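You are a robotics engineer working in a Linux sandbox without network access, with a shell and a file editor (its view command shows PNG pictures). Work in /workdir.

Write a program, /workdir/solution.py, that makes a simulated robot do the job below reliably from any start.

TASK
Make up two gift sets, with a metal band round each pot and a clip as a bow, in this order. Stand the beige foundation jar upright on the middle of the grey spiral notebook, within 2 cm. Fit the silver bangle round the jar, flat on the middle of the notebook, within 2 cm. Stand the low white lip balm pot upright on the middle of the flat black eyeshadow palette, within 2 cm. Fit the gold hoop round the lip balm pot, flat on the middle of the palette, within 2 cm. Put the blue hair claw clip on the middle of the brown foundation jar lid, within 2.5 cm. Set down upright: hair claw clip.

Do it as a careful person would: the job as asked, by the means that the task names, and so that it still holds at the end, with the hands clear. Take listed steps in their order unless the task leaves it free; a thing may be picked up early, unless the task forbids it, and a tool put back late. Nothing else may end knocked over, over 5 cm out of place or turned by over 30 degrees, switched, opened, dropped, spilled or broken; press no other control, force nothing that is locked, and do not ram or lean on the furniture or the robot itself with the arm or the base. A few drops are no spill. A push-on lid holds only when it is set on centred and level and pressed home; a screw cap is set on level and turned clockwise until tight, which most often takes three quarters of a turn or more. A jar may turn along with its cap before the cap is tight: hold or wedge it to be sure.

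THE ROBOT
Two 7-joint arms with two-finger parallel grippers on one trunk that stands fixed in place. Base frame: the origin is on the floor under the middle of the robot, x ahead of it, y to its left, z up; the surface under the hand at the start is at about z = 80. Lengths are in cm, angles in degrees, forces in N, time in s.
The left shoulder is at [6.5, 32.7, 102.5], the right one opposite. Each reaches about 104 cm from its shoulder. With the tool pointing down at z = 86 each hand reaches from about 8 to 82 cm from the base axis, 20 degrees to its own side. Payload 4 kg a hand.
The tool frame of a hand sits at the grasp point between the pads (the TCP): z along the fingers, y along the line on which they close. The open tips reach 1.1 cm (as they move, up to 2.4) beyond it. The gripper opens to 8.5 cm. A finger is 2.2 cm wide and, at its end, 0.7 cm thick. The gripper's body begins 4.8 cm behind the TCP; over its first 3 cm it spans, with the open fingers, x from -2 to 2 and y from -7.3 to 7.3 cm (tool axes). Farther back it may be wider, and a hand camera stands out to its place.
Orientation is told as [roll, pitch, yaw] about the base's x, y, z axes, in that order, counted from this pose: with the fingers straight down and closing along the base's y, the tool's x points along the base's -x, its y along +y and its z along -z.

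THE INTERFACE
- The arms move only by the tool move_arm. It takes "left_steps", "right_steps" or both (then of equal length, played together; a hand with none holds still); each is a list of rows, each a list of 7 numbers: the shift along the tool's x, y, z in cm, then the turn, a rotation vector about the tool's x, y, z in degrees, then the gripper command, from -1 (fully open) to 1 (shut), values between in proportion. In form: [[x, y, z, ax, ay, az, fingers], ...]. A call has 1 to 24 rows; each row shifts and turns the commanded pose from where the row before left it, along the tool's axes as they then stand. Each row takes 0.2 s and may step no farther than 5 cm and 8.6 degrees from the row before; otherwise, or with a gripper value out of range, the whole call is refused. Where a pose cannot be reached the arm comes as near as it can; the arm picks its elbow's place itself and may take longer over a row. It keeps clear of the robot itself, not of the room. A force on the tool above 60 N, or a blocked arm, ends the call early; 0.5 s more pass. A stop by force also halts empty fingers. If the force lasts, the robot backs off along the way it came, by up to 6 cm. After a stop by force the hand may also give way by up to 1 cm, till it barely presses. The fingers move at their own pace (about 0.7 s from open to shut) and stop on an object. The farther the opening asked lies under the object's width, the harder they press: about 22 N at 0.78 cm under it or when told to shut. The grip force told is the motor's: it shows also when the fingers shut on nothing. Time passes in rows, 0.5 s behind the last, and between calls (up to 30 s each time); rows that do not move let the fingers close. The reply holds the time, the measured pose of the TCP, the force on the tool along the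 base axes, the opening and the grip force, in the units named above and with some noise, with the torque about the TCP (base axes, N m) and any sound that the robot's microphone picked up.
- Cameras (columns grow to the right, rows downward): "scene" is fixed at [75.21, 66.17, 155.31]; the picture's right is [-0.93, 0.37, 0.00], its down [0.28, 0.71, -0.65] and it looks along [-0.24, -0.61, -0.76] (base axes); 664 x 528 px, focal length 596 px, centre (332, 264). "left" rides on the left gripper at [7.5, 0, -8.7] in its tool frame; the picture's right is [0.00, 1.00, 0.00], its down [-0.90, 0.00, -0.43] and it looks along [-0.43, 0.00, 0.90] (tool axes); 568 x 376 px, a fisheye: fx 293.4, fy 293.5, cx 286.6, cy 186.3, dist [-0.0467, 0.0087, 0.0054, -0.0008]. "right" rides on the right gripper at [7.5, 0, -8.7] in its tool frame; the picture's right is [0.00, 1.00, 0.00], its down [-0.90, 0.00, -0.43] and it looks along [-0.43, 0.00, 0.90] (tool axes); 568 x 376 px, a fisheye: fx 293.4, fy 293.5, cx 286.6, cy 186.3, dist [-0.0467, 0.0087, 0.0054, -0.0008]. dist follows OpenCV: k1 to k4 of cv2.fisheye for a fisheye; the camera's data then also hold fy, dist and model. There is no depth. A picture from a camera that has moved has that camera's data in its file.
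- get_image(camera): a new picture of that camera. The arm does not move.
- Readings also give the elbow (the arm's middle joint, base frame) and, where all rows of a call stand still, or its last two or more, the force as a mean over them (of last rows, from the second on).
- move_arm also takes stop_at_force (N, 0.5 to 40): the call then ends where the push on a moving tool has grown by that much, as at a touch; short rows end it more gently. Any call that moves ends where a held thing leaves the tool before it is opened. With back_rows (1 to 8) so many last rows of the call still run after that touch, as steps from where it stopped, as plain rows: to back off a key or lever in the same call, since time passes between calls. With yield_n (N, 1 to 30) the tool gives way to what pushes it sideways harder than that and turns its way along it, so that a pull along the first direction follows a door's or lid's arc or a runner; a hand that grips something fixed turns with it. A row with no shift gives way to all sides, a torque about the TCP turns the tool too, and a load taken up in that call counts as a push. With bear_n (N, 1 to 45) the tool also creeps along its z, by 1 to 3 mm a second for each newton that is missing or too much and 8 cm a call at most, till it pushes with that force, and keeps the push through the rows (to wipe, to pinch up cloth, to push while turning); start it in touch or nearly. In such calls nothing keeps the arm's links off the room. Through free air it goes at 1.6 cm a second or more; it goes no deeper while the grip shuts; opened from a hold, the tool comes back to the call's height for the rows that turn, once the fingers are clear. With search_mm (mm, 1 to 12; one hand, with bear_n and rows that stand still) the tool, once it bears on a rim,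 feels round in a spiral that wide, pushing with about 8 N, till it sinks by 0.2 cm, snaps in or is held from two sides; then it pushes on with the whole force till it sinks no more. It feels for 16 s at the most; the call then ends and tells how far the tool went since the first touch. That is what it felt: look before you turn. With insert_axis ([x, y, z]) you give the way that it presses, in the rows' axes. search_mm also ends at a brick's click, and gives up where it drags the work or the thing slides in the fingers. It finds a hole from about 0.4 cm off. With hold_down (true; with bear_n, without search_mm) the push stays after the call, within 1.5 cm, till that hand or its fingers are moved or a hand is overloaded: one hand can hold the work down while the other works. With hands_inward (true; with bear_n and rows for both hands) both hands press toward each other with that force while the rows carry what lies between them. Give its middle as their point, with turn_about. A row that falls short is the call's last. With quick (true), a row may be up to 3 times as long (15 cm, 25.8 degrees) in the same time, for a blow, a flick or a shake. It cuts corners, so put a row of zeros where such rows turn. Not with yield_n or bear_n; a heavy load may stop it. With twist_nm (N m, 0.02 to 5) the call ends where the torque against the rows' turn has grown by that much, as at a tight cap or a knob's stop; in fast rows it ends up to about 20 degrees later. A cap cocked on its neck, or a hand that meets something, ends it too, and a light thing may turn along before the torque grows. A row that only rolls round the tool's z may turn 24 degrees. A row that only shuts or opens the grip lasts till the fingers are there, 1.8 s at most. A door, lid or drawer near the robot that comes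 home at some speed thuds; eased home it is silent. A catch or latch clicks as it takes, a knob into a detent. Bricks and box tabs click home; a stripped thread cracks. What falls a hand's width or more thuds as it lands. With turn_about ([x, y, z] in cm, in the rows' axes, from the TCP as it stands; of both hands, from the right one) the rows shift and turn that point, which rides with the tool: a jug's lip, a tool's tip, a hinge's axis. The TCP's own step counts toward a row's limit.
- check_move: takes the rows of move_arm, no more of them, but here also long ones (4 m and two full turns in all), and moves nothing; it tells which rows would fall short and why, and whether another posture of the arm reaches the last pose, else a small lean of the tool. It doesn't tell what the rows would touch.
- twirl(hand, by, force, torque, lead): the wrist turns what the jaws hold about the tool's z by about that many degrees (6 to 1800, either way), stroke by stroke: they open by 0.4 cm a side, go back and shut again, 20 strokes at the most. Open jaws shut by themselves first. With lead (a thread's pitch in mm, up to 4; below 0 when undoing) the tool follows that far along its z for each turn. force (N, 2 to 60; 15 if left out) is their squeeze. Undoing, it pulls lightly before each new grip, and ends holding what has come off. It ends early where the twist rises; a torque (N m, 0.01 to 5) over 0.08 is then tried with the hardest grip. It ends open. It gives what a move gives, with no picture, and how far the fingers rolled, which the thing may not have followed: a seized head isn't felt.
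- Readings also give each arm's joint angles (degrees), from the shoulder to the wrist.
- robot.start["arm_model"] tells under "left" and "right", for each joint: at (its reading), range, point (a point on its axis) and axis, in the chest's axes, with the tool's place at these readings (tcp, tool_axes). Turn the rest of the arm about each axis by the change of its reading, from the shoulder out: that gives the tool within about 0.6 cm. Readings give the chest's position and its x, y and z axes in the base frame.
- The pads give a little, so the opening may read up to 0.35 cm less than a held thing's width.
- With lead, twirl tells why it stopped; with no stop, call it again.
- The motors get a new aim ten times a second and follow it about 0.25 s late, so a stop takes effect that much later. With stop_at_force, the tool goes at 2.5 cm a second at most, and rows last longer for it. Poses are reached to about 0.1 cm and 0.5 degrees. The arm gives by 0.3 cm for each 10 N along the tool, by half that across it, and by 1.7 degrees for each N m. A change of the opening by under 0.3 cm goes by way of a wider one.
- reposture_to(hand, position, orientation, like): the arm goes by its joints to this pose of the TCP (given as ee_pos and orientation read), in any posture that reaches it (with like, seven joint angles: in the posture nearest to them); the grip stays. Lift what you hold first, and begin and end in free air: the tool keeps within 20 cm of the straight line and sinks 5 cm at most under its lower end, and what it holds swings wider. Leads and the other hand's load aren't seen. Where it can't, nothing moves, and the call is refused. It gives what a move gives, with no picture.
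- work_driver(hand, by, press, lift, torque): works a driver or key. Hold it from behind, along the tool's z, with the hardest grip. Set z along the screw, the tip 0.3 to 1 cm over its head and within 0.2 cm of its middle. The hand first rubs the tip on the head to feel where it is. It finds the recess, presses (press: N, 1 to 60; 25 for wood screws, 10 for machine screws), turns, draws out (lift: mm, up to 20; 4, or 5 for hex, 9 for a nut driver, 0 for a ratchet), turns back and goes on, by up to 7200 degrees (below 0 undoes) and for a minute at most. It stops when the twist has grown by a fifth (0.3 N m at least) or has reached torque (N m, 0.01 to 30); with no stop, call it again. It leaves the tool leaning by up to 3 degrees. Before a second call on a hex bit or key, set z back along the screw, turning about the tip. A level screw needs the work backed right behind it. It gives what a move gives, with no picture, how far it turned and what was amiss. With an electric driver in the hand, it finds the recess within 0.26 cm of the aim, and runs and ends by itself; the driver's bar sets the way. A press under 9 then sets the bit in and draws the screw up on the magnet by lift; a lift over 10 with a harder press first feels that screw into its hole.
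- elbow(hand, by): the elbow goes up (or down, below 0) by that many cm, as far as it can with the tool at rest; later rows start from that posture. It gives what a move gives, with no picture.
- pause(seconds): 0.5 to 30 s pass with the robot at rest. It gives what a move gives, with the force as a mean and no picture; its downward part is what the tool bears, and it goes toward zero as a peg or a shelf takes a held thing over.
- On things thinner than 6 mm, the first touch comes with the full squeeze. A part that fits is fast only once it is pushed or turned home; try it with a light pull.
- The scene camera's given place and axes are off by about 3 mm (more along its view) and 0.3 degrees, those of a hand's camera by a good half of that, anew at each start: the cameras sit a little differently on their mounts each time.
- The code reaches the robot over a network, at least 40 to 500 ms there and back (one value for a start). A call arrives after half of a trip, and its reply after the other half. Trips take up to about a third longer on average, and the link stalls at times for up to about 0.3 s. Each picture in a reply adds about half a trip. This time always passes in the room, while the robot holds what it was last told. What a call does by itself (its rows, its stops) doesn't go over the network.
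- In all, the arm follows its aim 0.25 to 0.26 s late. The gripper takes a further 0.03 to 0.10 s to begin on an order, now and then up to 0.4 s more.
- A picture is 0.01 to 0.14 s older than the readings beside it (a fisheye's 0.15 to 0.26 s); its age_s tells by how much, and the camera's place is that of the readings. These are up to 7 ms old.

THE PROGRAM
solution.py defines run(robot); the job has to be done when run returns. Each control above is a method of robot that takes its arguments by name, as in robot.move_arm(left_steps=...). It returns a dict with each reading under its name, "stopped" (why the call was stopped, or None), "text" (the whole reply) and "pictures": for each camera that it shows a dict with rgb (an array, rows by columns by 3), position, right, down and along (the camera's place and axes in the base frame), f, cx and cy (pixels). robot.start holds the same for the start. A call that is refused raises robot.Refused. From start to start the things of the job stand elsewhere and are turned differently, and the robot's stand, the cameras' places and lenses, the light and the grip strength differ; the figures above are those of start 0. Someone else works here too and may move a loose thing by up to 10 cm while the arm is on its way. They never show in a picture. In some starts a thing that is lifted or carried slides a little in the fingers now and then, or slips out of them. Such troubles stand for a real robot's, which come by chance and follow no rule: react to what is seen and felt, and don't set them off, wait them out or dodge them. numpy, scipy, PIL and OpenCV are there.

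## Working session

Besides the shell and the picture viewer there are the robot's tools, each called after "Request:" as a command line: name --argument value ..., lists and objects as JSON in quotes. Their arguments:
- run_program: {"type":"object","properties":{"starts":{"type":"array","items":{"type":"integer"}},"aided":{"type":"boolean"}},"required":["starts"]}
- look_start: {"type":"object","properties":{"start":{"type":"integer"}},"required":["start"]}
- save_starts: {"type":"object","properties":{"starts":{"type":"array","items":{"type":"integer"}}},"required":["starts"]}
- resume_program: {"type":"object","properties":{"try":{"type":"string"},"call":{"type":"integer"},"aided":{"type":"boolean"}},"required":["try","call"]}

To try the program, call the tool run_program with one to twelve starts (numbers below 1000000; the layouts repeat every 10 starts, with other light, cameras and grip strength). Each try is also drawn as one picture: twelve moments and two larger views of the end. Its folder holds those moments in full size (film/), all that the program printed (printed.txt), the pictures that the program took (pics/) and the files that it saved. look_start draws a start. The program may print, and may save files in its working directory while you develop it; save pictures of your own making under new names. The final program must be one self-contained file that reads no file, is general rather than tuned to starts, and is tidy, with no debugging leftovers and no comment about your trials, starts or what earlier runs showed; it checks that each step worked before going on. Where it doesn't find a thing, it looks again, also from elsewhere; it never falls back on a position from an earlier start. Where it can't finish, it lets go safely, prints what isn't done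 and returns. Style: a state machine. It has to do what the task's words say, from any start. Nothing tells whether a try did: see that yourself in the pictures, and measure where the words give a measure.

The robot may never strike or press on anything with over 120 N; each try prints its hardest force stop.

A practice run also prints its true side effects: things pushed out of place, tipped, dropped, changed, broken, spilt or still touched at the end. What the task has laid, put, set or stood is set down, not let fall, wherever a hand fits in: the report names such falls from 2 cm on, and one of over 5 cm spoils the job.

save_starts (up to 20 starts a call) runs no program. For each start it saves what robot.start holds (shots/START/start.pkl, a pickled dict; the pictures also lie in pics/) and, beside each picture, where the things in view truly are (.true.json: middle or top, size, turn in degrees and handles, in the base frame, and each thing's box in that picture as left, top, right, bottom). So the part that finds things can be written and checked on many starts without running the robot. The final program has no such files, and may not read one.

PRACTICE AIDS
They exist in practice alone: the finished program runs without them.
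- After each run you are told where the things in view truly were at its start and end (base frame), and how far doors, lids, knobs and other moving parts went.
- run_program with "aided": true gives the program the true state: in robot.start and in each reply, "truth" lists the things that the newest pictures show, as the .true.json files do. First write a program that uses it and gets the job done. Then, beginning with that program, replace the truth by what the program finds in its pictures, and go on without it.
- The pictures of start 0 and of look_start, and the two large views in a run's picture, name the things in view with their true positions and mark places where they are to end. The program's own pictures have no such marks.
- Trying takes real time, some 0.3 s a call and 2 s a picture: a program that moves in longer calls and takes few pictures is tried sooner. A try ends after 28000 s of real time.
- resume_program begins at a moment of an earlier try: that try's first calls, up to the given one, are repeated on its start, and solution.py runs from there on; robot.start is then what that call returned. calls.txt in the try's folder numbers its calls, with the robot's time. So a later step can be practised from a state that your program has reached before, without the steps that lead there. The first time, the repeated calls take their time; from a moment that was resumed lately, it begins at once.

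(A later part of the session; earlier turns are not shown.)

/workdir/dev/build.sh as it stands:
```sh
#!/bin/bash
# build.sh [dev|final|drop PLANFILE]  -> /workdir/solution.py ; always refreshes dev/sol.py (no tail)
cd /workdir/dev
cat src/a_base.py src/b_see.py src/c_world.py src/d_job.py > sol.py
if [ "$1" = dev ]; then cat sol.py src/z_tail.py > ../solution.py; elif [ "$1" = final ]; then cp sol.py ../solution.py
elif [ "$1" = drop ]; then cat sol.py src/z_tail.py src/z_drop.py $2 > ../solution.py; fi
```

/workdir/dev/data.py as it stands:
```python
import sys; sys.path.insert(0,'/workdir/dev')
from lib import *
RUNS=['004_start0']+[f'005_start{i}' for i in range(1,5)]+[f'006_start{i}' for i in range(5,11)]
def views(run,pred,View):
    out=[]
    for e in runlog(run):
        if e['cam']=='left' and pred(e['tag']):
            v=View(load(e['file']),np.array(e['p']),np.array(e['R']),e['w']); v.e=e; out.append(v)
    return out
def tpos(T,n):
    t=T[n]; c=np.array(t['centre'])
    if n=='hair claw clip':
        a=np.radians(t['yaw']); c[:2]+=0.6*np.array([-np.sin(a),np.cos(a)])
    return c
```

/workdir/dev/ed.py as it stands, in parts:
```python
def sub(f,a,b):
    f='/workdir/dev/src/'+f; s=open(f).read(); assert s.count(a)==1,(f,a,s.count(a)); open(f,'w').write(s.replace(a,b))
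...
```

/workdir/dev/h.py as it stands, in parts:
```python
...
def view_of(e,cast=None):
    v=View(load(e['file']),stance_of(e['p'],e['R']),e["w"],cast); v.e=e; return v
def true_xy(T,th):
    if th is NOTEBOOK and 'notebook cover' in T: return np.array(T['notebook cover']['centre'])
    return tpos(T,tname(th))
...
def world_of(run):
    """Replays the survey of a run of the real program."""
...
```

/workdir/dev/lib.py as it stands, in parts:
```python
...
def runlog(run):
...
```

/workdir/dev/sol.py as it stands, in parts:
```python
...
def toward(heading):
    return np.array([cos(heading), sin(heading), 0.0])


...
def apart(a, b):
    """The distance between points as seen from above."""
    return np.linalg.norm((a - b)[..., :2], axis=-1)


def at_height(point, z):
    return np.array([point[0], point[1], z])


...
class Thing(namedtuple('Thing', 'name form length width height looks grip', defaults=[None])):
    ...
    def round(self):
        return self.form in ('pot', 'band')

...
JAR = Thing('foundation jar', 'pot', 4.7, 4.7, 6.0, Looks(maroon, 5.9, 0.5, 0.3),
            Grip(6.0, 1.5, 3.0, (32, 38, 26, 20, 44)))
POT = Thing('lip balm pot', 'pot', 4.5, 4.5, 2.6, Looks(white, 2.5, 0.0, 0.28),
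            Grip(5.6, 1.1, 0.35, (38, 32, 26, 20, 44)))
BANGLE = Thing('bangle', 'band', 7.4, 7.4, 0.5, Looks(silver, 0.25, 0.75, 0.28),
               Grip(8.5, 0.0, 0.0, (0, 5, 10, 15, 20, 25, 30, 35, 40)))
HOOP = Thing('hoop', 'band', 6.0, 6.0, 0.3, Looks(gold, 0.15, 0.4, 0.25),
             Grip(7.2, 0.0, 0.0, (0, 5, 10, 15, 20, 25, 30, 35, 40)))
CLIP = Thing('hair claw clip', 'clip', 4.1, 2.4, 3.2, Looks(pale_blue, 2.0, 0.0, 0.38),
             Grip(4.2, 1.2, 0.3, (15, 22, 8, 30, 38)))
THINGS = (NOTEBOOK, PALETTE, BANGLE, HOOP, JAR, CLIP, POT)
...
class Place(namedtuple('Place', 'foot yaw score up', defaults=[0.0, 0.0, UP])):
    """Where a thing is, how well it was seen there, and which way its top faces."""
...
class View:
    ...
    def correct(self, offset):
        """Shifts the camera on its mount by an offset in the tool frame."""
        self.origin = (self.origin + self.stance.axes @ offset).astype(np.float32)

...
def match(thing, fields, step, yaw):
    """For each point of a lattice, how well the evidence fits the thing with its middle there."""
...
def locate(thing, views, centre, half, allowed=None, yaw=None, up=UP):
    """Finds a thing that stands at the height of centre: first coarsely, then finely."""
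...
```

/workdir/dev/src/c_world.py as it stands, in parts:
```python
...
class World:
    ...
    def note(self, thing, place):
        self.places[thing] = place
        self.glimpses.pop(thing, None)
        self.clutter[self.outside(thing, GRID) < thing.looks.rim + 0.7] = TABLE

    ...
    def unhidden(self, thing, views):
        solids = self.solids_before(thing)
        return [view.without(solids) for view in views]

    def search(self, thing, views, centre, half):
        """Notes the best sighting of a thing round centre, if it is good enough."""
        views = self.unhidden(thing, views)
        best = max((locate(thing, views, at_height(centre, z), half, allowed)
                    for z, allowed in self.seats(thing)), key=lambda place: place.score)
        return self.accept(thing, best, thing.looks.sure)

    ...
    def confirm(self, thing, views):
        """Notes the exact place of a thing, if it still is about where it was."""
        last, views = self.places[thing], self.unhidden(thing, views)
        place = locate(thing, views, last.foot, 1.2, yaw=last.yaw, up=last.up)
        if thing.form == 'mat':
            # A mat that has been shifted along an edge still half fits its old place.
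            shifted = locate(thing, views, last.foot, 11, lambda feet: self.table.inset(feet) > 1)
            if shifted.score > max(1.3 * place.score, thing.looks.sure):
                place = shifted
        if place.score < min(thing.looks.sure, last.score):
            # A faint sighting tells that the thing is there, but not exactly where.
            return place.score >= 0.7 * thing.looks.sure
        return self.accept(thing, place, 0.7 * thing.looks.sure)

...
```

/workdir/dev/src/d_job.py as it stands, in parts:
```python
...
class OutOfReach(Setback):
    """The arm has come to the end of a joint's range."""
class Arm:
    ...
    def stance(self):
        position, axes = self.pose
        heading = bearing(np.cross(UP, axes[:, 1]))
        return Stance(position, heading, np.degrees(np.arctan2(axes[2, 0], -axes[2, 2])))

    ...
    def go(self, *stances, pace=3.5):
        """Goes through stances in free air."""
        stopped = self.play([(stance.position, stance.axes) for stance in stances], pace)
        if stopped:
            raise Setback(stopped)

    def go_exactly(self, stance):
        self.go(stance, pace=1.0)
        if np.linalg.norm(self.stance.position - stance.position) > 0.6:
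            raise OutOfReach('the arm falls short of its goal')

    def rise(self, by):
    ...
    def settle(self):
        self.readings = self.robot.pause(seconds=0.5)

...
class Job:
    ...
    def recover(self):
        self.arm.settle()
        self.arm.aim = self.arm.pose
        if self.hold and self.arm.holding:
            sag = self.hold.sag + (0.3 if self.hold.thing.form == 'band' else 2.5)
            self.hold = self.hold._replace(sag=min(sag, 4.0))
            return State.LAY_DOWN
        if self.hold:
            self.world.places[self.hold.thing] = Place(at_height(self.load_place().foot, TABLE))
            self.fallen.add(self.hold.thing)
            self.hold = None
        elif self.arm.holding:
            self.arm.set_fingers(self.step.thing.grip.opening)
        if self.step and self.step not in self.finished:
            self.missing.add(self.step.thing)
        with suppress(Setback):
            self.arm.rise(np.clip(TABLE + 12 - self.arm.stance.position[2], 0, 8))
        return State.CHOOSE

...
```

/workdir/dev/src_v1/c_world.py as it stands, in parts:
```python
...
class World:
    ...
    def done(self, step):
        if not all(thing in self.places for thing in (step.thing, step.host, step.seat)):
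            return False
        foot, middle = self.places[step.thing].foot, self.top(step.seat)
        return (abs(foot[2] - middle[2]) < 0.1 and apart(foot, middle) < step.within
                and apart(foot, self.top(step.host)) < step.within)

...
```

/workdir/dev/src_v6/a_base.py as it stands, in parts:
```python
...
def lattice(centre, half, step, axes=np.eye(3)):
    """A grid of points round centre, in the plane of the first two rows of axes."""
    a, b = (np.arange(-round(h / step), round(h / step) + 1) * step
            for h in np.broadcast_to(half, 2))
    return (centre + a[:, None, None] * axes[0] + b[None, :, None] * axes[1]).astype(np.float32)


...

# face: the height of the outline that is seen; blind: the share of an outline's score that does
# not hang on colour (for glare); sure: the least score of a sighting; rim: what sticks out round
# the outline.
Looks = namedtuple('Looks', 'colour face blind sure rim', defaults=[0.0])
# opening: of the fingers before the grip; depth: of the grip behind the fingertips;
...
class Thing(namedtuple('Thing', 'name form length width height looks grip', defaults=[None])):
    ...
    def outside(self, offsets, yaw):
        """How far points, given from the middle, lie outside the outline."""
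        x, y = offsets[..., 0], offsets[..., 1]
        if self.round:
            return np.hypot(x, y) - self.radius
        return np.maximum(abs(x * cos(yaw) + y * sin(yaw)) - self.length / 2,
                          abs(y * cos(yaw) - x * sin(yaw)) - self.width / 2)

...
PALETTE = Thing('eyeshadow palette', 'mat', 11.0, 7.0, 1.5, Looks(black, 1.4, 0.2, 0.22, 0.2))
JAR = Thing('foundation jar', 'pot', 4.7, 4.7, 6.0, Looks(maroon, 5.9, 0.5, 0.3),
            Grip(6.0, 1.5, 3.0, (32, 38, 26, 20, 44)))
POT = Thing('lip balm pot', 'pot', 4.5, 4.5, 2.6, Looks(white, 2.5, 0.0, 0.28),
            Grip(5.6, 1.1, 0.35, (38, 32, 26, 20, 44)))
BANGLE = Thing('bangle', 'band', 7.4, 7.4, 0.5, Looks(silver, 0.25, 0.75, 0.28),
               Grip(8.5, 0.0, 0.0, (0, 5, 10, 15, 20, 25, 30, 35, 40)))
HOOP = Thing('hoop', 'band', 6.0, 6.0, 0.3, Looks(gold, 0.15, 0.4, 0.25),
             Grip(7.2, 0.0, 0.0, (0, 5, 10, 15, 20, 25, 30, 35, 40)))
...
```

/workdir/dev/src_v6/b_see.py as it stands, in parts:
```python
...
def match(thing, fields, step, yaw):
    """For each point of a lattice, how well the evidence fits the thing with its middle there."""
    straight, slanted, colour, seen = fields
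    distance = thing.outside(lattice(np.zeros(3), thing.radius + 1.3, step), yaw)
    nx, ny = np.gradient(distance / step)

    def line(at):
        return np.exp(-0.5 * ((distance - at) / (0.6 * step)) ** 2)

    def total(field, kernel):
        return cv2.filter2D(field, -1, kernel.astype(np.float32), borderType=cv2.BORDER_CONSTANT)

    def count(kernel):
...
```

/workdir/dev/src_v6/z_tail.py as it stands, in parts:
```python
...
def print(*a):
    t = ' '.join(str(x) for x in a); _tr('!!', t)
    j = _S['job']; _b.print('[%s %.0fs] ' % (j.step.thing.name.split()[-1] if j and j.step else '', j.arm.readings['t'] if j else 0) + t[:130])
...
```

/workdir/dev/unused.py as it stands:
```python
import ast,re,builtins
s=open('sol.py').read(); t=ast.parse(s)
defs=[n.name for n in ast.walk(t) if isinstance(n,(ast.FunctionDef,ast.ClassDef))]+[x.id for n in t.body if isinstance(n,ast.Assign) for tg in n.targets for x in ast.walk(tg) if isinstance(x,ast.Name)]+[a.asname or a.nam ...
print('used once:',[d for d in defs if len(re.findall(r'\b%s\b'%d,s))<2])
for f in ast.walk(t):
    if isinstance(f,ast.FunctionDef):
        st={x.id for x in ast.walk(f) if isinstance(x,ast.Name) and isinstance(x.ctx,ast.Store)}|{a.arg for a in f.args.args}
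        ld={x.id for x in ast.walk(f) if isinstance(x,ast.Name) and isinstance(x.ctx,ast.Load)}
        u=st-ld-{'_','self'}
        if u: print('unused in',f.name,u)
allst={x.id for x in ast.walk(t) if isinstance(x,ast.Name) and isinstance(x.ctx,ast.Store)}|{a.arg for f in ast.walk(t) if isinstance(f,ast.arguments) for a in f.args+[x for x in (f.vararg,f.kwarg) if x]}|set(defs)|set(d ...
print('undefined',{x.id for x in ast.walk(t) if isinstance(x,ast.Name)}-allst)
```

```bash
cd /workdir/dev; cat > t29.py <<'E'
import glob,re,sys,numpy as np
F=[];G=[]
for f in sum((glob.glob('/workdir/runs/%s*/trace.txt'%p) for p in sys.argv[1:]),[]):
    st=''
    for l in open(f):
        if l.startswith('=='): st=l.split()[1]
        m=re.match(r'  mv (\d+) (\{.*?\})? ?t ([\d.]+) .*err \[([^]]*)\]',l)
        if m and not m.group(2):
            e=np.array(eval(m.group(4))); F.append((st,int(m.group(1)),*e,np.linalg.norm(e),f.split('/')[3],m.group(3)))
for st in sorted({f[0] for f in F}):
    A=np.array([f[2:6] for f in F if f[0]==st]); print(st,len(A),'mean',A[:,:3].mean(0).round(2),'norm pct',np.percentile(A[:,3],(50,90,99,100)).round(2))
print([(f[0],f[6],f[7],round(f[5],2)) for f in F if f[5]>0.4][:40])
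E
python3 t29.py 022 018; ls /workdir/runs | tail -12; cat t27.py
```

```text
APPROACH 233 mean [-0.02 -0.01 -0.02] norm pct [0.15 0.25 0.36 0.76]
CARRY 351 mean [-0.01 -0.02  0.02] norm pct [0.14 0.25 0.4  0.42]
CHECK 201 mean [-0.01  0.02  0.01] norm pct [0.12 0.23 0.35 0.37]
FIND 368 mean [-0.01 -0.01 -0.02] norm pct [0.15 0.25 0.47 0.82]
GRIP 224 mean [-0.   -0.02  0.09] norm pct [0.16 0.45 0.54 0.8 ]
LAY_DOWN 5 mean [ 0.01 -0.03  0.01] norm pct [0.13 0.15 0.16 0.16]
LEAVE 28 mean [0.02 0.   0.02] norm pct [0.17 0.27 0.36 0.39]
PREPARE 20 mean [-0.03  0.02  0.  ] norm pct [0.15 0.22 0.34 0.34]
PUT 301 mean [-0.   -0.01  0.01] norm pct [0.1  0.2  0.32 0.45]
RECOVER 19 mean [-0.02  0.01 -0.04] norm pct [0.06 0.22 0.83 0.92]
SURVEY 160 mean [ 0.01 -0.06  0.  ] norm pct [0.19 0.32 0.41 0.45]
[('GRIP', '022_start106', '150.3', np.float64(0.49)), ('SURVEY', '022_start104', '18.3', np.float64(0.41)), ('GRIP', '022_start104', '139.9', np.float64(0.49)), ('GRIP', '022_start103', '194.7', np.float64(0.51)), ('GRIP', '022_start103', '292.4', np.float64(0.41)), ('GRIP', '022_start108', '133.5', np.float64(0.49)), ('GRIP', '022_start105', '151.7', np.float64(0.49)), ('CARRY', '022_start107', '92.0', np.float64(0.42)), ('GRIP', '022_start107', '131.2', np.float64(0.8)), ('RECOVER', '022_start107', '134.4', np.float64(0.43)), ('RECOVER', '022_start107', '136.7', np.float64(0.92)), ('FIND', '022_start107', '138.4', np.float64(0.82)), ('FIND', '022_start107', '140.0', np.float64(0.74)), ('FIND', '022_start107', '145.2', np.float64(0.64)), ('FIND', '022_start107', '153.6', np.float64(0.76)), ('APPROACH', '022_start107', '167.4', np.float64(0.76)), ('APPROACH', '022_start107', '168.5', np.float64(0.74)), ('GRIP', '022_start107', '171.1', np.float64(0.76)), ('GRIP', '022_start102', '123.1',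 np.float64(0.49)), ('GRIP', '022_start102', '281.6', np.float64(0.41)), ('GRIP', '022_start100', '134.2', np.float64(0.54)), ('GRIP', '022_start100', '189.3', np.float64(0.48)), ('GRIP', '022_start100', '190.8', np.float64(0.47)), ('GRIP', '022_start100', '195.7', np.float64(0.45)), ('GRIP', '022_start100', '197.2', np.float64(0.44)), ('GRIP', '022_start100', '202.3', np.float64(0.52)), ('GRIP', '022_start100', '297.5', np.float64(0.41)), ('SURVEY', '022_start109', '41.1', np.float64(0.45)), ('GRIP', '022_start109', '86.6', np.float64(0.43)), ('GRIP', '022_start109', '137.0', np.float64(0.52)), ('GRIP', '022_start101', '137.2', np.float64(0.42)), ('SURVEY', '018_start85', '47.0', np.float64(0.41)), ('CARRY', '018_start85', '92.3', np.float64(0.42)), ('PUT', '018_start85', '109.6', np.float64(0.45)), ('GRIP', '018_start85', '139.1', np.float64(0.51)), ('GRIP', '018_start83', '134.8', np.float64(0.51)), ('GRIP', '018_start86', '143.9', np.float64(0.51)), ('GRIP', '018_start82', '133.1', np.float64(0.49)), ('CARRY', '018_start80', '103.1', np.float64(0.41)), ('GRIP', '018_start80', '141.9', np.float64(0.52))]
021_start95
021_start96
022_start100
022_start101
022_start102
022_start103
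022_start104
022_start105
022_start106
022_start107
022_start108
022_start109
from h import *
def mkview(L,k):
    cast=np.median([view_of(L[i]).cast for i in (1,2,3,4)],0); v=view_of(L[k],cast); v.correct(np.array(L[k]['off'])); return v
if __name__=='__main__':
  rows=[]
  for r,th,c,ks in (('022_start102',POT,(75.1,25.7,80),(16,17,18,21)),('022_start107',BANGLE,(76.9,-2.6,80),(12,13,17,21))):
    L=runlog(r); c=np.array(c); ims=[]
    for k in ks:
        v=mkview(L,k); P=lattice(c+th.looks.face*UP,6,0.04); im=(v.sample(v.rgb,P)*255).astype(np.uint8).copy(); p=locate(th,[v],c,1.5)
        for q,col in ((c,(0,255,0)),(p.foot,(255,0,0))):
            for a in range(0,360,20): i,j=(q+th.radius*toward(a)-c)[:2]/0.04+150; cv2.circle(im,(int(j),int(i)),1,col,-1)
        print(r,k,np.round(p.foot-c,2),'%.2f'%p.score); ims.append(im)
    rows.append(np.hstack(ims))
  Image.fromarray(np.vstack(rows)).save('/workdir/v/a.png')
```

```bash
cd /workdir/dev; cat t17.py t21.py t19.py h.py ed.py; nproc; grep -h -A4 "== GRIP lip" /workdir/runs/022*/trace.txt | grep -o " w [0-9.]* [0-9.]*" | sort | uniq -c | sort -k3 -n | head -40
```

```text
# survey check: every thing found by the whole-table search, with its score and error
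from h import *
from multiprocessing import Pool
import os
def one(r):
    L,V,W,mk=world_of(r); T=L[7]['truth']; centre=np.mean([v.origin for v in V],0)+12*toward(W.table.heading); out=[]
    for th in THINGS:
        ok=W.search(th,V[:6] if th.form=='mat' else V,centre,42)
        out.append('%s %.2f e%.1f'%(th.name.split()[-1],W.places[th].score,apart(W.places[th].foot,true_xy(T,th))) if ok else th.name+' NO')
    return r+' '+' | '.join(out)
if __name__=='__main__':
    for l in Pool(2).imap(one,[os.path.basename(d) for p in sys.argv[1:] for d in sorted(glob.glob('/workdir/runs/%s*'%p))]): print(l,flush=True)
from t14 import *
from multiprocessing import Pool
def one(a):
    r,name,ks=a; th=[t for t in THINGS if t.name==name][0]
    L,W,mk=world_at(r,ks[0]); t=truth_in(L,ks,th); V=[mk(k) for k in ks]
    if t is None or th.name not in L[ks[0]]['places'] or len(ks)<3: return r+' '+name+' skipped'
    c=np.array(L[ks[0]]['places'][th.name][0]); tc=np.array(t['centre'])
    got=[]; f=sol.fit_rim
    def g(*a): p=f(*a); got.append(p); return p
    acc=[]; W.accept=lambda th,p,l:acc.append(p)
    W.search(th,V,c,14)
    sol.fit_rim=g; t0=time.time(); (W.search_band if th.form=="band" else W.search_astride)(th,V,c,14); sol.fit_rim=f; del W.accept
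    hh={'foundation jar':2.8,'lip balm pot':1.1}.get(name,th.looks.face)
    d=lambda p:'%.2f %s t%.0f'%(p.score,np.round(p.foot+p.up*hh-tc,1).tolist(),np.degrees(np.arccos(p.up[2])))
    got.sort(key=lambda p:-p.score*(0.93 if p.leans else 1))
    return '%s %s %s true %d | flat %s || '%(r[2:],ks[0],name[-4:],t['tilt'],d(acc[0]))+' | '.join(map(d,got[:2]))+' %.0fs'%(time.time()-t0)
if __name__=='__main__':
    A=[(r,th.name,ks) for p in sys.argv[2:] for r,th,ks in cases(p) if th.form==sys.argv[1]]
    for l in Pool(2).imap(one,A): print(l,flush=True)
import sys,re,glob,os,numpy as np
from sol import *
def geo(s):
    along = s.axes[:, 2]; line = s.position - WRIST_TO_TCP * along - SHOULDER
    span = np.linalg.norm(line, axis=-1)
    corner = (FOREARM ** 2 + span ** 2 - UPPER_ARM ** 2) / (2 * FOREARM * span)
    slope = np.degrees(np.arcsin(line[..., 2] / span) - np.arccos(np.clip(corner, -1, 1)))
    turn = s.heading - bearing(line)
    bend = np.degrees(np.arccos(cos(slope) * cos(turn) * sin(s.tilt) - sin(slope) * cos(s.tilt)))
    return span,bend,turn
if __name__=='__main__':
  A=[]
  for p in sys.argv[1:]:
    for d in sorted(glob.glob('/workdir/runs/%s*'%p)):
      st=''; bad=False
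      for l in open(d+'/trace.txt'):
        if l.startswith('=='): st=l.split(' t ')[0][3:]
        m=re.search(r' t ([\d.]+) (\[.*?\]) h(-?\d+) t(-?\d+) .* q (\[.*?\])',l)
        if not m or st.startswith('PREP'): continue
        q=eval(m[5]); s=Stance(np.array(eval(m[2])),int(m[3]),int(m[4]))
        now=q[5]<0 or abs(q[0])>110 or abs(q[6])>155 or 'out of reach' in l
        if now and not bad: print(os.path.basename(d)[-2:],st[:12],m[1],'from',prev,'to',(s.position.round().tolist(),s[1:],np.round(geo(s)).tolist(),q),'SHORT' if 'out of reach' in l else '')
        bad=now; prev=(s.position.round().tolist(),s[1:],np.round(geo(s)).tolist(),q)
        if not now: A.append((*geo(s),*q))
  A=np.array(A); print(np.percentile(A,[0,1,5,50,95,99,100],0).round())
import sys,time; sys.path.insert(0,'/workdir/dev')
from lib import load, runlog, Image, json, glob, pickle
from data import RUNS, tpos
from sol import *
import sol
NAMES={'hoop':'hoop earring'}
def tname(th): return NAMES.get(th.name,th.name)
def stance_of(p,R):
    R=np.array(R); return Stance(np.array(p),bearing(np.cross(UP,R[:,1])),np.degrees(np.arctan2(R[2,0],-R[2,2])))
def view_of(e,cast=None):
    v=View(load(e['file']),stance_of(e['p'],e['R']),e["w"],cast); v.e=e; return v
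def true_xy(T,th):
    if th is NOTEBOOK and 'notebook cover' in T: return np.array(T['notebook cover']['centre'])
    return tpos(T,tname(th))
def show(H,marks=(),scale=3):
    im=cv2.applyColorMap(np.clip(np.sqrt(np.maximum(H-80,0)/45)*255,0,255).astype(np.uint8),cv2.COLORMAP_TURBO)[...,::-1]
    im=np.ascontiguousarray(cv2.resize(im,None,fx=scale,fy=scale,interpolation=cv2.INTER_NEAREST))
    for P,col in marks:
        for q in np.atleast_2d(P):
            i,j=((q[:2]-GRID[0,0,:2])/CELL+0.5)*scale; cv2.circle(im,(int(j),int(i)),0,col,-1)
    return im[::-1,::-1][40*scale:205*scale,65*scale:255*scale]
def survey(run):
    log=[e for e in runlog(run) if e['cam']=='left']
    V=[view_of(e) for e in log if e['tag']=='home' or e['tag'].startswith('survey')]
    t0=Table(V[:1]); off=camera_offset(V[:6])
    for v in V: v.correct(off)
    t=Table(V[:6]); W=World(t)
    for v in V: W.carve(v)
    return log,V,t0,t,W,off
def world_of(run):
    """Replays the survey of a run of the real program."""
    L=runlog(run); n=[i for i,e in enumerate(L) if e['tag'] in('prepare','survey')]
    V=[view_of(L[i]) for i in n[:-2]]; cast=np.median([v.cast for v in V],0); off=np.array(L[n[-1]]['off'])
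    def mk(i):
        v=view_of(L[i],cast); v.correct(off); return v
    for v in V: v.correct(off)
    t=Table(V); W=World(t); V+=[mk(i) for i in n[-2:]]
    for v in V: W.carve(v)
    return L,V,W,mk
def sub(f,a,b):
    f='/workdir/dev/src/'+f; s=open(f).read(); assert s.count(a)==1,(f,a,s.count(a)); open(f,'w').write(s.replace(a,b))
def between(f,a,b,new):
    f='/workdir/dev/src/'+f; s=open(f).read(); i=s.index(a); j=s.index(b,i); open(f,'w').write(s[:i]+new+s[j:])
2
      1  w 4.44 20.2
      1  w 4.46 23.7
      1  w 4.46 26.3
      1  w 4.46 34.7
      1  w 4.47 24.9
      1  w 4.47 28.7
      1  w 4.47 35.2
      1  w 4.48 21.1
      1  w 4.48 24.3
      1  w 4.49 27.9
      1  w 5.59 0.0
      1  w 5.59 0.2
      2  w 5.59 0.1
      1  w 5.6 0.0
      1  w 5.6 0.1
      2  w 5.61 0.0
      2  w 5.61 0.1
      2  w 5.61 0.2
      2  w 5.62 0.1
      1  w 5.63 0.0
      3  w 5.63 0.1
      1  w 5.64 0.0
      1  w 5.64 0.1
      2  w 5.66 0.1
```

```bash
cd /workdir/dev; ./build.sh; (time python3 t17.py 022 018) > /tmp/base17.txt 2>&1; cat /tmp/base17.txt; (time python3 t21.py band 021) > /tmp/base21b.txt 2>&1; cut -c1-190 /tmp/base21b.txt
```

```text
multiprocessing.pool.RemoteTraceback: 
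"""
Traceback (most recent call last):
  File "/workdir/dev/t17.py", line 9, in one
    out.append('%s %.2f e%.1f'%(th.name.split()[-1],W.places[th].score,apart(W.places[th].foot,true_xy(T,th))) if ok else th.name+' NO')
                                                                                               ~~~~~~~^^^^^^
  File "/workdir/dev/h.py", line 14, in true_xy
    return tpos(T,tname(th))
  File "/workdir/dev/data.py", line 11, in tpos
    t=T[n]; c=np.array(t['centre'])
      ~^^^
KeyError: 'spiral notebook'
"""

The above exception was the direct cause of the following exception:

Traceback (most recent call last):
  File "/workdir/dev/t17.py", line 12, in <module>
    for l in Pool(2).imap(one,[os.path.basename(d) for p in sys.argv[1:] for d in sorted(glob.glob('/workdir/runs/%s*'%p))]): print(l,flush=True)
             ~~~~~~~~~~~~^^^^^^^^^^^^^^^^^^^^^^^^^^^^^^^^^^^^^^^^^^^^^^^^^^^^^^^^^^^^^^^^^^^^^^^^^^^^^^^^^^^^^^^^^^^^^^^^^^^
KeyError: 'spiral notebook'

real	0m9.059s
user	0m16.194s
sys	0m0.782s
1_start90 18 ngle true 0 | flat 0.34 [-0.1, -0.0, 0.0] t0 || 0.58 [-0.0, 0.0, 0.0] t0 | 0.59 [-0.0, 0.2, -0.5] t9 12s
1_start90 22 ngle true 65 | flat 0.14 [-12.6, 5.0, -3.3] t0 || 0.35 [3.4, -12.7, -3.9] t8 | 0.30 [1.6, 16.3, -2.8] t0 10s
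1_start90 42 hoop true 16 | flat 0.46 [-0.2, 0.2, -0.8] t0 || 0.64 [-0.0, 0.1, -0.2] t14 | 0.30 [-0.1, 0.1, 0.7] t0 13s
1_start90 49 hoop true 0 | flat 0.47 [-0.1, 0.1, -0.0] t0 || 0.68 [-0.0, 0.1, -0.0] t0 | 0.36 [7.6, 11.4, 3.6] t64 13s
1_start92 18 ngle true 0 | flat 0.31 [-0.2, -0.3, 0.0] t0 || 0.68 [0.0, -0.1, 0.0] t0 | 0.30 [-0.1, 14.0, 0.5] t0 10s
1_start92 22 ngle true 56 | flat 0.15 [-7.4, -1.7, -3.0] t0 || 0.47 [-0.0, 0.0, -0.1] t57 | 0.31 [-4.5, 0.2, -2.1] t14 10s
1_start92 41 hoop true 23 | flat 0.19 [-0.1, 0.1, -1.1] t0 || 0.57 [0.1, -0.0, 0.2] t28 | 0.40 [-0.2, 0.1, 0.5] t10 11s
1_start92 48 hoop true 33 | flat 0.33 [-0.2, 0.1, -1.6] t0 || 0.45 [-0.1, -0.0, -0.9] t24 | 0.45 [-0.2, 0.1, -0.6] t22 11s
1_start93 18 ngle true 0 | flat 0.23 [0.1, 0.4, 0.0] t0 || 0.46 [-0.2, 0.2, 0.0] t0 | 0.26 [-10.5, 2.2, 0.7] t31 8s
1_start93 22 ngle true 67 | flat 0.15 [0.0, -3.3, -3.3] t0 || 0.39 [0.0, 0.3, 0.0] t71 | 0.30 [13.4, -3.6, -4.3] t0 8s
1_start93 56 hoop true 0 | flat 0.47 [-0.1, 0.2, -0.0] t0 || 0.69 [-0.1, 0.1, -0.0] t0 | 0.35 [-4.8, 5.8, 3.2] t37 10s
1_start93 60 hoop true 18 | flat 0.38 [-0.3, 0.1, -0.9] t0 || 0.66 [-0.1, 0.1, 0.1] t21 | 0.39 [-3.8, 4.2, 1.9] t29 9s
1_start94 22 ngle true 0 | flat 0.27 [-0.6, 0.2, 0.0] t0 || 0.54 [-0.3, 0.2, 0.0] t0 | 0.53 [-0.4, 0.3, -0.5] t9 8s
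1_start94 26 ngle true 180 | flat 0.29 [-0.0, 0.2, 0.0] t0 || 0.61 [-0.3, 0.0, -0.4] t10 | 0.56 [-0.2, 0.1, 0.0] t0 8s
1_start94 45 hoop true 16 | flat 0.28 [-0.3, 0.1, -0.8] t0 || 0.64 [-0.1, -0.1, 0.1] t20 | 0.36 [-0.0, -0.1, 0.7] t0 11s
1_start94 52 hoop true 0 | flat 0.52 [-0.2, 0.1, -0.0] t0 || 0.72 [-0.1, 0.1, -0.0] t0 | 0.30 [-0.2, 1.0, 1.5] t0 10s
1_start95 18 ngle true 0 | flat 0.37 [-0.1, -0.0, 0.0] t0 || 0.67 [-0.2, 0.1, 0.0] t0 | 0.25 [-2.3, -16.3, -0.4] t11 9s
1_start95 22 ngle true 0 | flat 0.30 [0.1, 0.1, 0.0] t0 || 0.64 [-0.1, 0.0, 0.0] t0 | 0.27 [-7.6, -10.1, 1.1] t39 9s
1_start95 43 hoop true 0 | flat 0.49 [-0.1, 0.2, -0.0] t0 || 0.64 [-0.1, 0.1, -0.0] t0 | 0.24 [0.0, 0.6, 1.5] t0 11s
1_start95 47 hoop true 0 | flat 0.38 [0.0, 0.1, -0.0] t0 || 0.37 [-0.3, 0.2, -0.0] t0 | 0.38 [0.1, 0.3, 1.2] t27 9s
1_start96 18 ngle true 0 | flat 0.34 [-0.2, -0.1, 0.0] t0 || 0.61 [-0.3, 0.0, 0.0] t0 | 0.29 [8.1, -8.0, 0.3] t23 9s
1_start96 22 ngle true 0 | flat 0.31 [-0.2, -0.2, 0.0] t0 || 0.59 [-0.3, -0.0, 0.0] t0 | 0.28 [8.2, -7.2, 0.3] t23 10s
1_start96 38 hoop true 21 | flat 0.20 [-0.3, 0.3, -1.0] t0 || 0.58 [-0.1, 0.1, -0.2] t18 | 0.33 [-0.2, -0.1, 0.5] t0 13s
1_start96 45 hoop true 0 | flat 0.45 [-0.3, 0.2, -0.0] t0 || 0.70 [-0.2, 0.1, -0.0] t0 | 0.21 [-1.1, 4.8, 3.7] t53 12s

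real	2m45.709s
user	5m13.863s
sys	0m7.068s
```

```bash
cd /workdir/dev; cat > t30.py <<'E'
# survey check: every thing found by the whole-table search: score, error, and the best score elsewhere (false peak)
from h import *
from multiprocessing import Pool
import os
def start_truth(r):
    n=int(r.split('start')[1])%10; L=runlog(glob.glob('/workdir/runs/018_start8%d'%n)[0].split('/')[-1]); return L[7]['truth']
def one(r):
    L,V,W,mk=world_of(r); T=start_truth(r); centre=np.mean([v.origin for v in V],0)+12*toward(W.table.heading); out=[]
    for th in THINGS:
        seats=list(W.seats(th)); views=W.unhidden(th,V)
        ok=W.search(th,V[:6] if th.form=='mat' else V,centre,42)
        if not ok: out.append((th.name,0,9,0)); continue
        p=W.places[th]; f=0
        if th.round:
            f=max(locate(th,views,at_height(centre,z),42,lambda x:al(x)&(apart(x,p.foot)>4)).score for z,al in seats)
        out.append((th.name,p.score,apart(p.foot,true_xy(T,th)),f))
    return r,out
if __name__=='__main__':
    A=Pool(2).map(one,[os.path.basename(d) for p in sys.argv[1:] for d in sorted(glob.glob('/workdir/runs/%s*'%p))])
    np.set_printoptions(precision=2,suppress=True)
    for k,th in enumerate(THINGS):
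        B=np.array([a[1][k][1:] for a in A]); print(th.name,'score',np.percentile(B[:,0],(0,10,50)),'err',np.percentile(B[:,1],(50,90,100)),'false',np.percentile(B[:,2],(50,90,100)))
E
(time python3 t30.py 022 018) 2>&1 | tail -12
```

```text
spiral notebook score [0.56 0.59 0.62] err [0.25 0.77 0.83] false [0. 0. 0.]
eyeshadow palette score [0.37 0.38 0.43] err [0.28 0.45 0.51] false [0. 0. 0.]
bangle score [0.41 0.46 0.56] err [0.19 0.47 0.5 ] false [0.16 0.16 0.17]
hoop score [0.34 0.43 0.51] err [0.16 0.43 0.49] false [0.14 0.16 0.16]
foundation jar score [0.4  0.44 0.52] err [0.17 0.44 0.64] false [0.11 0.12 0.12]
hair claw clip score [0.68 0.68 0.73] err [0.3  0.54 0.61] false [0. 0. 0.]
lip balm pot score [0.4  0.47 0.51] err [0.17 0.45 0.51] false [0.23 0.27 0.27]

real	7m27.078s
user	13m13.991s
sys	0m8.299s
```

```bash
cd /workdir/dev; cat > e36.py <<'E'
from ed import *
sub('a_base.py',"""# face: the height of the outline that is seen; blind: the share of an outline's score that does
# not hang on colour (for glare); sure: the least score of a sighting; rim: what sticks out round
# the outline.
Looks = namedtuple('Looks', 'colour face blind sure rim', defaults=[0.0])""",
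"""# face: the height of the outline that is seen; blind: the share of an outline's score that does
# not hang on colour (for glare); sure: the least score of a sighting; rim: what sticks out round
# the outline; inset: how far the edge that is seen lies inside the outline.
Looks = namedtuple('Looks', 'colour face blind sure rim inset', defaults=[0.0, 0.0])""")
sub('a_base.py',"Looks(maroon, 5.9, 0.5, 0.3),","Looks(maroon, 5.9, 0.5, 0.3, inset=0.03),")
sub('a_base.py',"Looks(white, 2.5, 0.0, 0.28),","Looks(white, 2.5, 0.0, 0.3, inset=0.1),")
sub('a_base.py',"Looks(silver, 0.25, 0.75, 0.28),","Looks(silver, 0.25, 0.75, 0.28, inset=0.07),")
sub('a_base.py',"Looks(gold, 0.15, 0.4, 0.25),","Looks(gold, 0.15, 0.4, 0.25, inset=0.08),")
sub('b_see.py',"    distance = thing.outside(lattice(np.zeros(3), thing.radius + 1.3, step), yaw)\n",
"    offsets = lattice(np.zeros(3), thing.radius + 1.3, step)\n    distance = thing.outside(offsets, yaw) + thing.looks.inset\n")
sub('d_job.py',"""        self.arm.settle()
        self.arm.aim = self.arm.pose
""","""        self.arm.settle()
""")
sub('d_job.py',"""        self.go(stance, pace=1.0)
        if np.linalg.norm(self.stance.position - stance.position) > 0.6:
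            raise OutOfReach('the arm falls short of its goal')
""","""        \"\"\"Goes to a stance in free air, and makes up for a miss once.\"\"\"
        for allowed in (0.35, 0.6):
            self.go(stance, pace=1.0)
            if np.linalg.norm(self.stance.position - stance.position) < allowed:
                return
            self.aim = self.pose
        raise OutOfReach('the arm falls short of its goal')
""")
E
python3 e36.py; ./build.sh; (time python3 t30.py 022 018) 2>&1 | tail -12
```

```text
spiral notebook score [0.56 0.59 0.62] err [0.25 0.77 0.83] false [0. 0. 0.]
eyeshadow palette score [0.37 0.38 0.43] err [0.28 0.45 0.51] false [0. 0. 0.]
bangle score [0.43 0.49 0.61] err [0.19 0.47 0.61] false [0.19 0.21 0.23]
hoop score [0.39 0.49 0.58] err [0.16 0.43 0.45] false [0.16 0.18 0.18]
foundation jar score [0.42 0.45 0.52] err [0.2  0.44 0.59] false [0.11 0.12 0.13]
hair claw clip score [0.68 0.68 0.73] err [0.3  0.54 0.61] false [0. 0. 0.]
lip balm pot score [0.35 0.46 0.53] err [0.21 0.49 0.55] false [0.26 0.29 0.29]

real	7m15.188s
user	12m48.616s
sys	0m8.835s
```

```bash
cd /workdir/dev; cat > t31.py <<'E'
from t27 import *
from multiprocessing import Pool
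import os,re
INS=(0,0.03,0.05,0.07,0.1,0.13)
def start_truth(r):
    n=int(r.split('start')[1])%10; L=runlog(glob.glob('/workdir/runs/018_start8%d'%n)[0].split('/')[-1]); return L[7]['truth']
def one(r):
    L=runlog(r); T=start_truth(r); out=[]; done=set(); V=[view_of(L[i]) for i in range(5)]; cast=np.median([v.cast for v in V],0)
    for k,e in enumerate(L):
        w=e['tag'].split(' ',1)
        if w[0] not in('find','approach') or e['tag'] in done: continue
        done.add(e['tag']); th=[t for t in THINGS if t.name==w[1]][0]
        if th is CLIP: continue
        c=at_height(true_xy(T,th),80); v=view_of(e,cast); v.correct(np.array(e['off']))
        ref=locate(th,[v],c,0.6)
        if ref.score<0.2: continue
        P=[locate(th._replace(looks=th.looks._replace(inset=i)),[v],c,1.5) for i in INS]
        out.append((w[0],th.name,[p.score for p in P],[apart(p.foot,ref.foot) for p in P]))
    return out
if __name__=='__main__':
    R=[os.path.basename(d) for p in sys.argv[1:] for d in sorted(glob.glob('/workdir/runs/%s*'%p))]
    A=sum(Pool(2).map(one,R),[]); np.set_printoptions(precision=2,suppress=True,linewidth=150)
    for tag in('find','approach'):
        for th in (JAR,POT,BANGLE,HOOP):
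            S=np.array([a[2] for a in A if a[0]==tag and a[1]==th.name]); D=np.array([a[3] for a in A if a[0]==tag and a[1]==th.name])
            print(tag,th.name[-6:],len(S),'min',S.min(0),'med',np.median(S,0),'off>0.3',(D>0.3).sum(0))
E
time python3 t31.py 016 018 022
```

```text
find on jar 30 min [0.33 0.3  0.28 0.28 0.28 0.3 ] med [0.41 0.39 0.34 0.31 0.31 0.33] off>0.3 [0 0 0 0 0 0]
find lm pot 29 min [0.19 0.19 0.19 0.2  0.21 0.22] med [0.43 0.46 0.46 0.46 0.51 0.54] off>0.3 [7 3 2 1 1 0]
find bangle 30 min [0.36 0.4  0.45 0.55 0.55 0.44] med [0.52 0.66 0.73 0.75 0.71 0.61] off>0.3 [0 0 0 0 0 0]
find hoop 30 min [0.41 0.44 0.54 0.64 0.61 0.47] med [0.56 0.69 0.74 0.77 0.75 0.65] off>0.3 [0 0 0 0 0 0]
approach on jar 30 min [0.44 0.56 0.64 0.57 0.49 0.47] med [0.71 0.74 0.7  0.67 0.62 0.53] off>0.3 [0 0 0 0 0 0]
approach lm pot 30 min [0.27 0.28 0.28 0.22 0.22 0.24] med [0.47 0.48 0.49 0.55 0.6  0.57] off>0.3 [5 5 4 2 0 1]
approach bangle 29 min [0.28 0.3  0.31 0.34 0.34 0.33] med [0.37 0.39 0.39 0.4  0.39 0.38] off>0.3 [4 0 0 0 6 4]
approach hoop 25 min [0.41 0.4  0.43 0.47 0.5  0.44] med [0.48 0.63 0.69 0.68 0.66 0.55] off>0.3 [0 0 0 0 0 0]
real	1m58.668s
user	3m37.723s
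sys	0m1.019s
```

```bash
cd /workdir/dev; cat > t32.py <<'E'
from t30 import *
def one(r):
    L,V,W,mk=world_of(r); T=start_truth(r); centre=np.mean([v.origin for v in V],0)+12*toward(W.table.heading); out=[]
    for th in THINGS[:-1]:
        if th.name in L[8]['places']:
            p=L[8]['places'][th.name]; W.note(th,Place(np.array(p[0]),p[1]))
    seats=list(W.seats(POT)); views=W.unhidden(POT,V); c=at_height(true_xy(T,POT),80); s=r[-3:]
    for ins,face in ((0,2.5),(0.05,2.5),(0.1,2.5),(0.1,2.6),(0.1,2.7)):
        th=POT._replace(looks=POT.looks._replace(inset=ins,face=face))
        p=locate(th,views,c,2); z,al=seats[0]
        f=locate(th,views,at_height(centre,z),42,lambda x:al(x)&(apart(x,c)>4))
        s+=' | %.2f/%.2f e%.1f'%(p.score,f.score,apart(p.foot,c))
    return s+' '+str(f.foot.round())
if __name__=='__main__':
    for l in Pool(2).imap(one,[os.path.basename(d) for p in sys.argv[1:] for d in sorted(glob.glob('/workdir/runs/%s*'%p))]): print(l,flush=True)
E
time python3 t32.py 022 018
```

```text
100 | 0.48/0.24 e0.1 | 0.48/0.25 e0.0 | 0.46/0.27 e0.1 | 0.46/0.26 e0.1 | 0.45/0.26 e0.1 [68. 33. 80.]
101 | 0.55/0.26 e0.1 | 0.58/0.28 e0.1 | 0.58/0.29 e0.1 | 0.56/0.29 e0.2 | 0.55/0.29 e0.2 [71. 36. 80.]
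102 | 0.56/0.22 e0.4 | 0.59/0.23 e0.4 | 0.57/0.24 e0.4 | 0.56/0.24 e0.5 | 0.54/0.24 e0.5 [71. 30. 80.]
103 | 0.55/0.24 e0.3 | 0.57/0.23 e0.3 | 0.54/0.24 e0.4 | 0.52/0.23 e0.4 | 0.51/0.23 e0.4 [68. 33. 80.]
104 | 0.47/0.22 e0.4 | 0.50/0.25 e0.5 | 0.49/0.26 e0.5 | 0.47/0.26 e0.5 | 0.45/0.25 e0.5 [71. 30. 80.]
105 | 0.53/0.22 e0.2 | 0.57/0.23 e0.2 | 0.56/0.24 e0.2 | 0.58/0.24 e0.2 | 0.58/0.24 e0.2 [68. 33. 80.]
106 | 0.56/0.22 e0.2 | 0.58/0.23 e0.2 | 0.54/0.24 e0.2 | 0.54/0.24 e0.2 | 0.52/0.23 e0.2 [65. 37. 80.]
107 | 0.62/0.27 e0.4 | 0.63/0.28 e0.4 | 0.59/0.29 e0.4 | 0.58/0.29 e0.5 | 0.57/0.28 e0.5 [71. 37. 80.]
108 | 0.40/0.27 e0.3 | 0.38/0.27 e0.4 | 0.34/0.26 e0.4 | 0.33/0.26 e0.4 | 0.31/0.27 e0.5 [68. 33. 80.]
109 | 0.50/0.22 e0.0 | 0.54/0.24 e0.1 | 0.53/0.26 e0.1 | 0.52/0.26 e0.1 | 0.50/0.26 e0.2 [68. 33. 80.]
t80 | 0.51/0.23 e0.2 | 0.55/0.22 e0.3 | 0.54/0.25 e0.3 | 0.53/0.25 e0.3 | 0.52/0.24 e0.4 [68. 33. 80.]
t81 | 0.57/0.27 e0.1 | 0.59/0.29 e0.1 | 0.57/0.30 e0.1 | 0.57/0.30 e0.1 | 0.56/0.29 e0.2 [71. 36. 80.]
t82 | 0.48/0.21 e0.5 | 0.50/0.22 e0.5 | 0.47/0.24 e0.5 | 0.45/0.24 e0.6 | 0.44/0.23 e0.6 [71. 30. 80.]
t83 | 0.49/0.22 e0.2 | 0.51/0.24 e0.2 | 0.49/0.25 e0.3 | 0.47/0.25 e0.3 | 0.45/0.25 e0.3 [68. 33. 80.]
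t84 | 0.46/0.21 e0.5 | 0.48/0.22 e0.5 | 0.46/0.24 e0.5 | 0.44/0.24 e0.6 | 0.41/0.23 e0.6 [71. 29. 80.]
t85 | 0.50/0.26 e0.2 | 0.53/0.27 e0.2 | 0.52/0.28 e0.2 | 0.50/0.28 e0.2 | 0.48/0.28 e0.2 [68. 33. 80.]
t86 | 0.54/0.22 e0.1 | 0.58/0.22 e0.1 | 0.58/0.24 e0.2 | 0.57/0.23 e0.2 | 0.55/0.23 e0.3 [64. 36. 80.]
t87 | 0.54/0.23 e0.0 | 0.57/0.24 e0.1 | 0.55/0.26 e0.1 | 0.54/0.26 e0.1 | 0.53/0.25 e0.2 [72. 37. 80.]
t88 | 0.51/0.23 e0.1 | 0.53/0.25 e0.2 | 0.51/0.26 e0.2 | 0.51/0.26 e0.2 | 0.49/0.26 e0.3 [68. 33. 80.]
t89 | 0.47/0.22 e0.2 | 0.49/0.23 e0.2 | 0.47/0.25 e0.2 | 0.46/0.24 e0.3 | 0.44/0.24 e0.3 [68. 33. 80.]
real	3m1.046s
user	5m43.981s
sys	0m6.994s
```

```bash
cd /workdir/dev; cat > e37.py <<'E'
from ed import *
sub('a_base.py',"inset: how far the edge that is seen lies inside the outline.","inset: how far inside the outline a close view shows the edge.")
sub('a_base.py',"Looks(maroon, 5.9, 0.5, 0.3, inset=0.03),","Looks(maroon, 5.9, 0.5, 0.3),")
sub('a_base.py',"Looks(white, 2.5, 0.0, 0.3, inset=0.1),","Looks(white, 2.5, 0.0, 0.28, inset=0.1),")
sub('a_base.py',"inset=0.07),","inset=0.06),")
sub('a_base.py',"inset=0.08),","inset=0.07),")
sub('b_see.py',"    offsets = lattice(np.zeros(3), thing.radius + 1.3, step)\n    distance = thing.outside(offsets, yaw) + thing.looks.inset\n","    distance = thing.outside(lattice(np.zeros(3), thing.radius + 1.3, step), yaw)\n")
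sub('c_world.py',"""        place = locate(thing, views, last.foot, 1.2, yaw=last.yaw, up=last.up)
""","""        close_up = thing._replace(width=thing.width - 2 * thing.looks.inset)
        place = locate(close_up, views, last.foot, 1.2, yaw=last.yaw, up=last.up)
""")
E
python3 e37.py; ./build.sh dev; diff -r src src_v6; python3 unused.py; awk 'length>100' sol.py | wc -l
```

```text
diff -r src/a_base.py src_v6/a_base.py
114,115c114,115
< # the outline; inset: how far inside the outline a close view shows the edge.
< Looks = namedtuple('Looks', 'colour face blind sure rim inset', defaults=[0.0, 0.0])
---
> # the outline.
> Looks = namedtuple('Looks', 'colour face blind sure rim', defaults=[0.0])
156c156
< POT = Thing('lip balm pot', 'pot', 4.5, 4.5, 2.6, Looks(white, 2.5, 0.0, 0.28, inset=0.1),
---
> POT = Thing('lip balm pot', 'pot', 4.5, 4.5, 2.6, Looks(white, 2.5, 0.0, 0.28),
158c158
< BANGLE = Thing('bangle', 'band', 7.4, 7.4, 0.5, Looks(silver, 0.25, 0.75, 0.28, inset=0.06),
---
> BANGLE = Thing('bangle', 'band', 7.4, 7.4, 0.5, Looks(silver, 0.25, 0.75, 0.28),
160c160
< HOOP = Thing('hoop', 'band', 6.0, 6.0, 0.3, Looks(gold, 0.15, 0.4, 0.25, inset=0.07),
---
> HOOP = Thing('hoop', 'band', 6.0, 6.0, 0.3, Looks(gold, 0.15, 0.4, 0.25),
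diff -r src/c_world.py src_v6/c_world.py
206,207c206
<         close_up = thing._replace(width=thing.width - 2 * thing.looks.inset)
<         place = locate(close_up, views, last.foot, 1.2, yaw=last.yaw, up=last.up)
---
>         place = locate(thing, views, last.foot, 1.2, yaw=last.yaw, up=last.up)
diff -r src/d_job.py src_v6/d_job.py
88,94c88,90
<         """Goes to a stance in free air, and makes up for a miss once."""
<         for allowed in (0.35, 0.6):
<             self.go(stance, pace=1.0)
<             if np.linalg.norm(self.stance.position - stance.position) < allowed:
<                 return
<             self.aim = self.pose
<         raise OutOfReach('the arm falls short of its goal')
---
>         self.go(stance, pace=1.0)
>         if np.linalg.norm(self.stance.position - stance.position) > 0.6:
>             raise OutOfReach('the arm falls short of its goal')
553a550
>         self.arm.aim = self.arm.pose
used once: ['prepare', 'survey', 'choose', 'find', 'approach', 'slide_out', 'carry', 'check', 'recover', 'lay_down', 'leave']
unused in gold {'light'}
undefined set()
0
```

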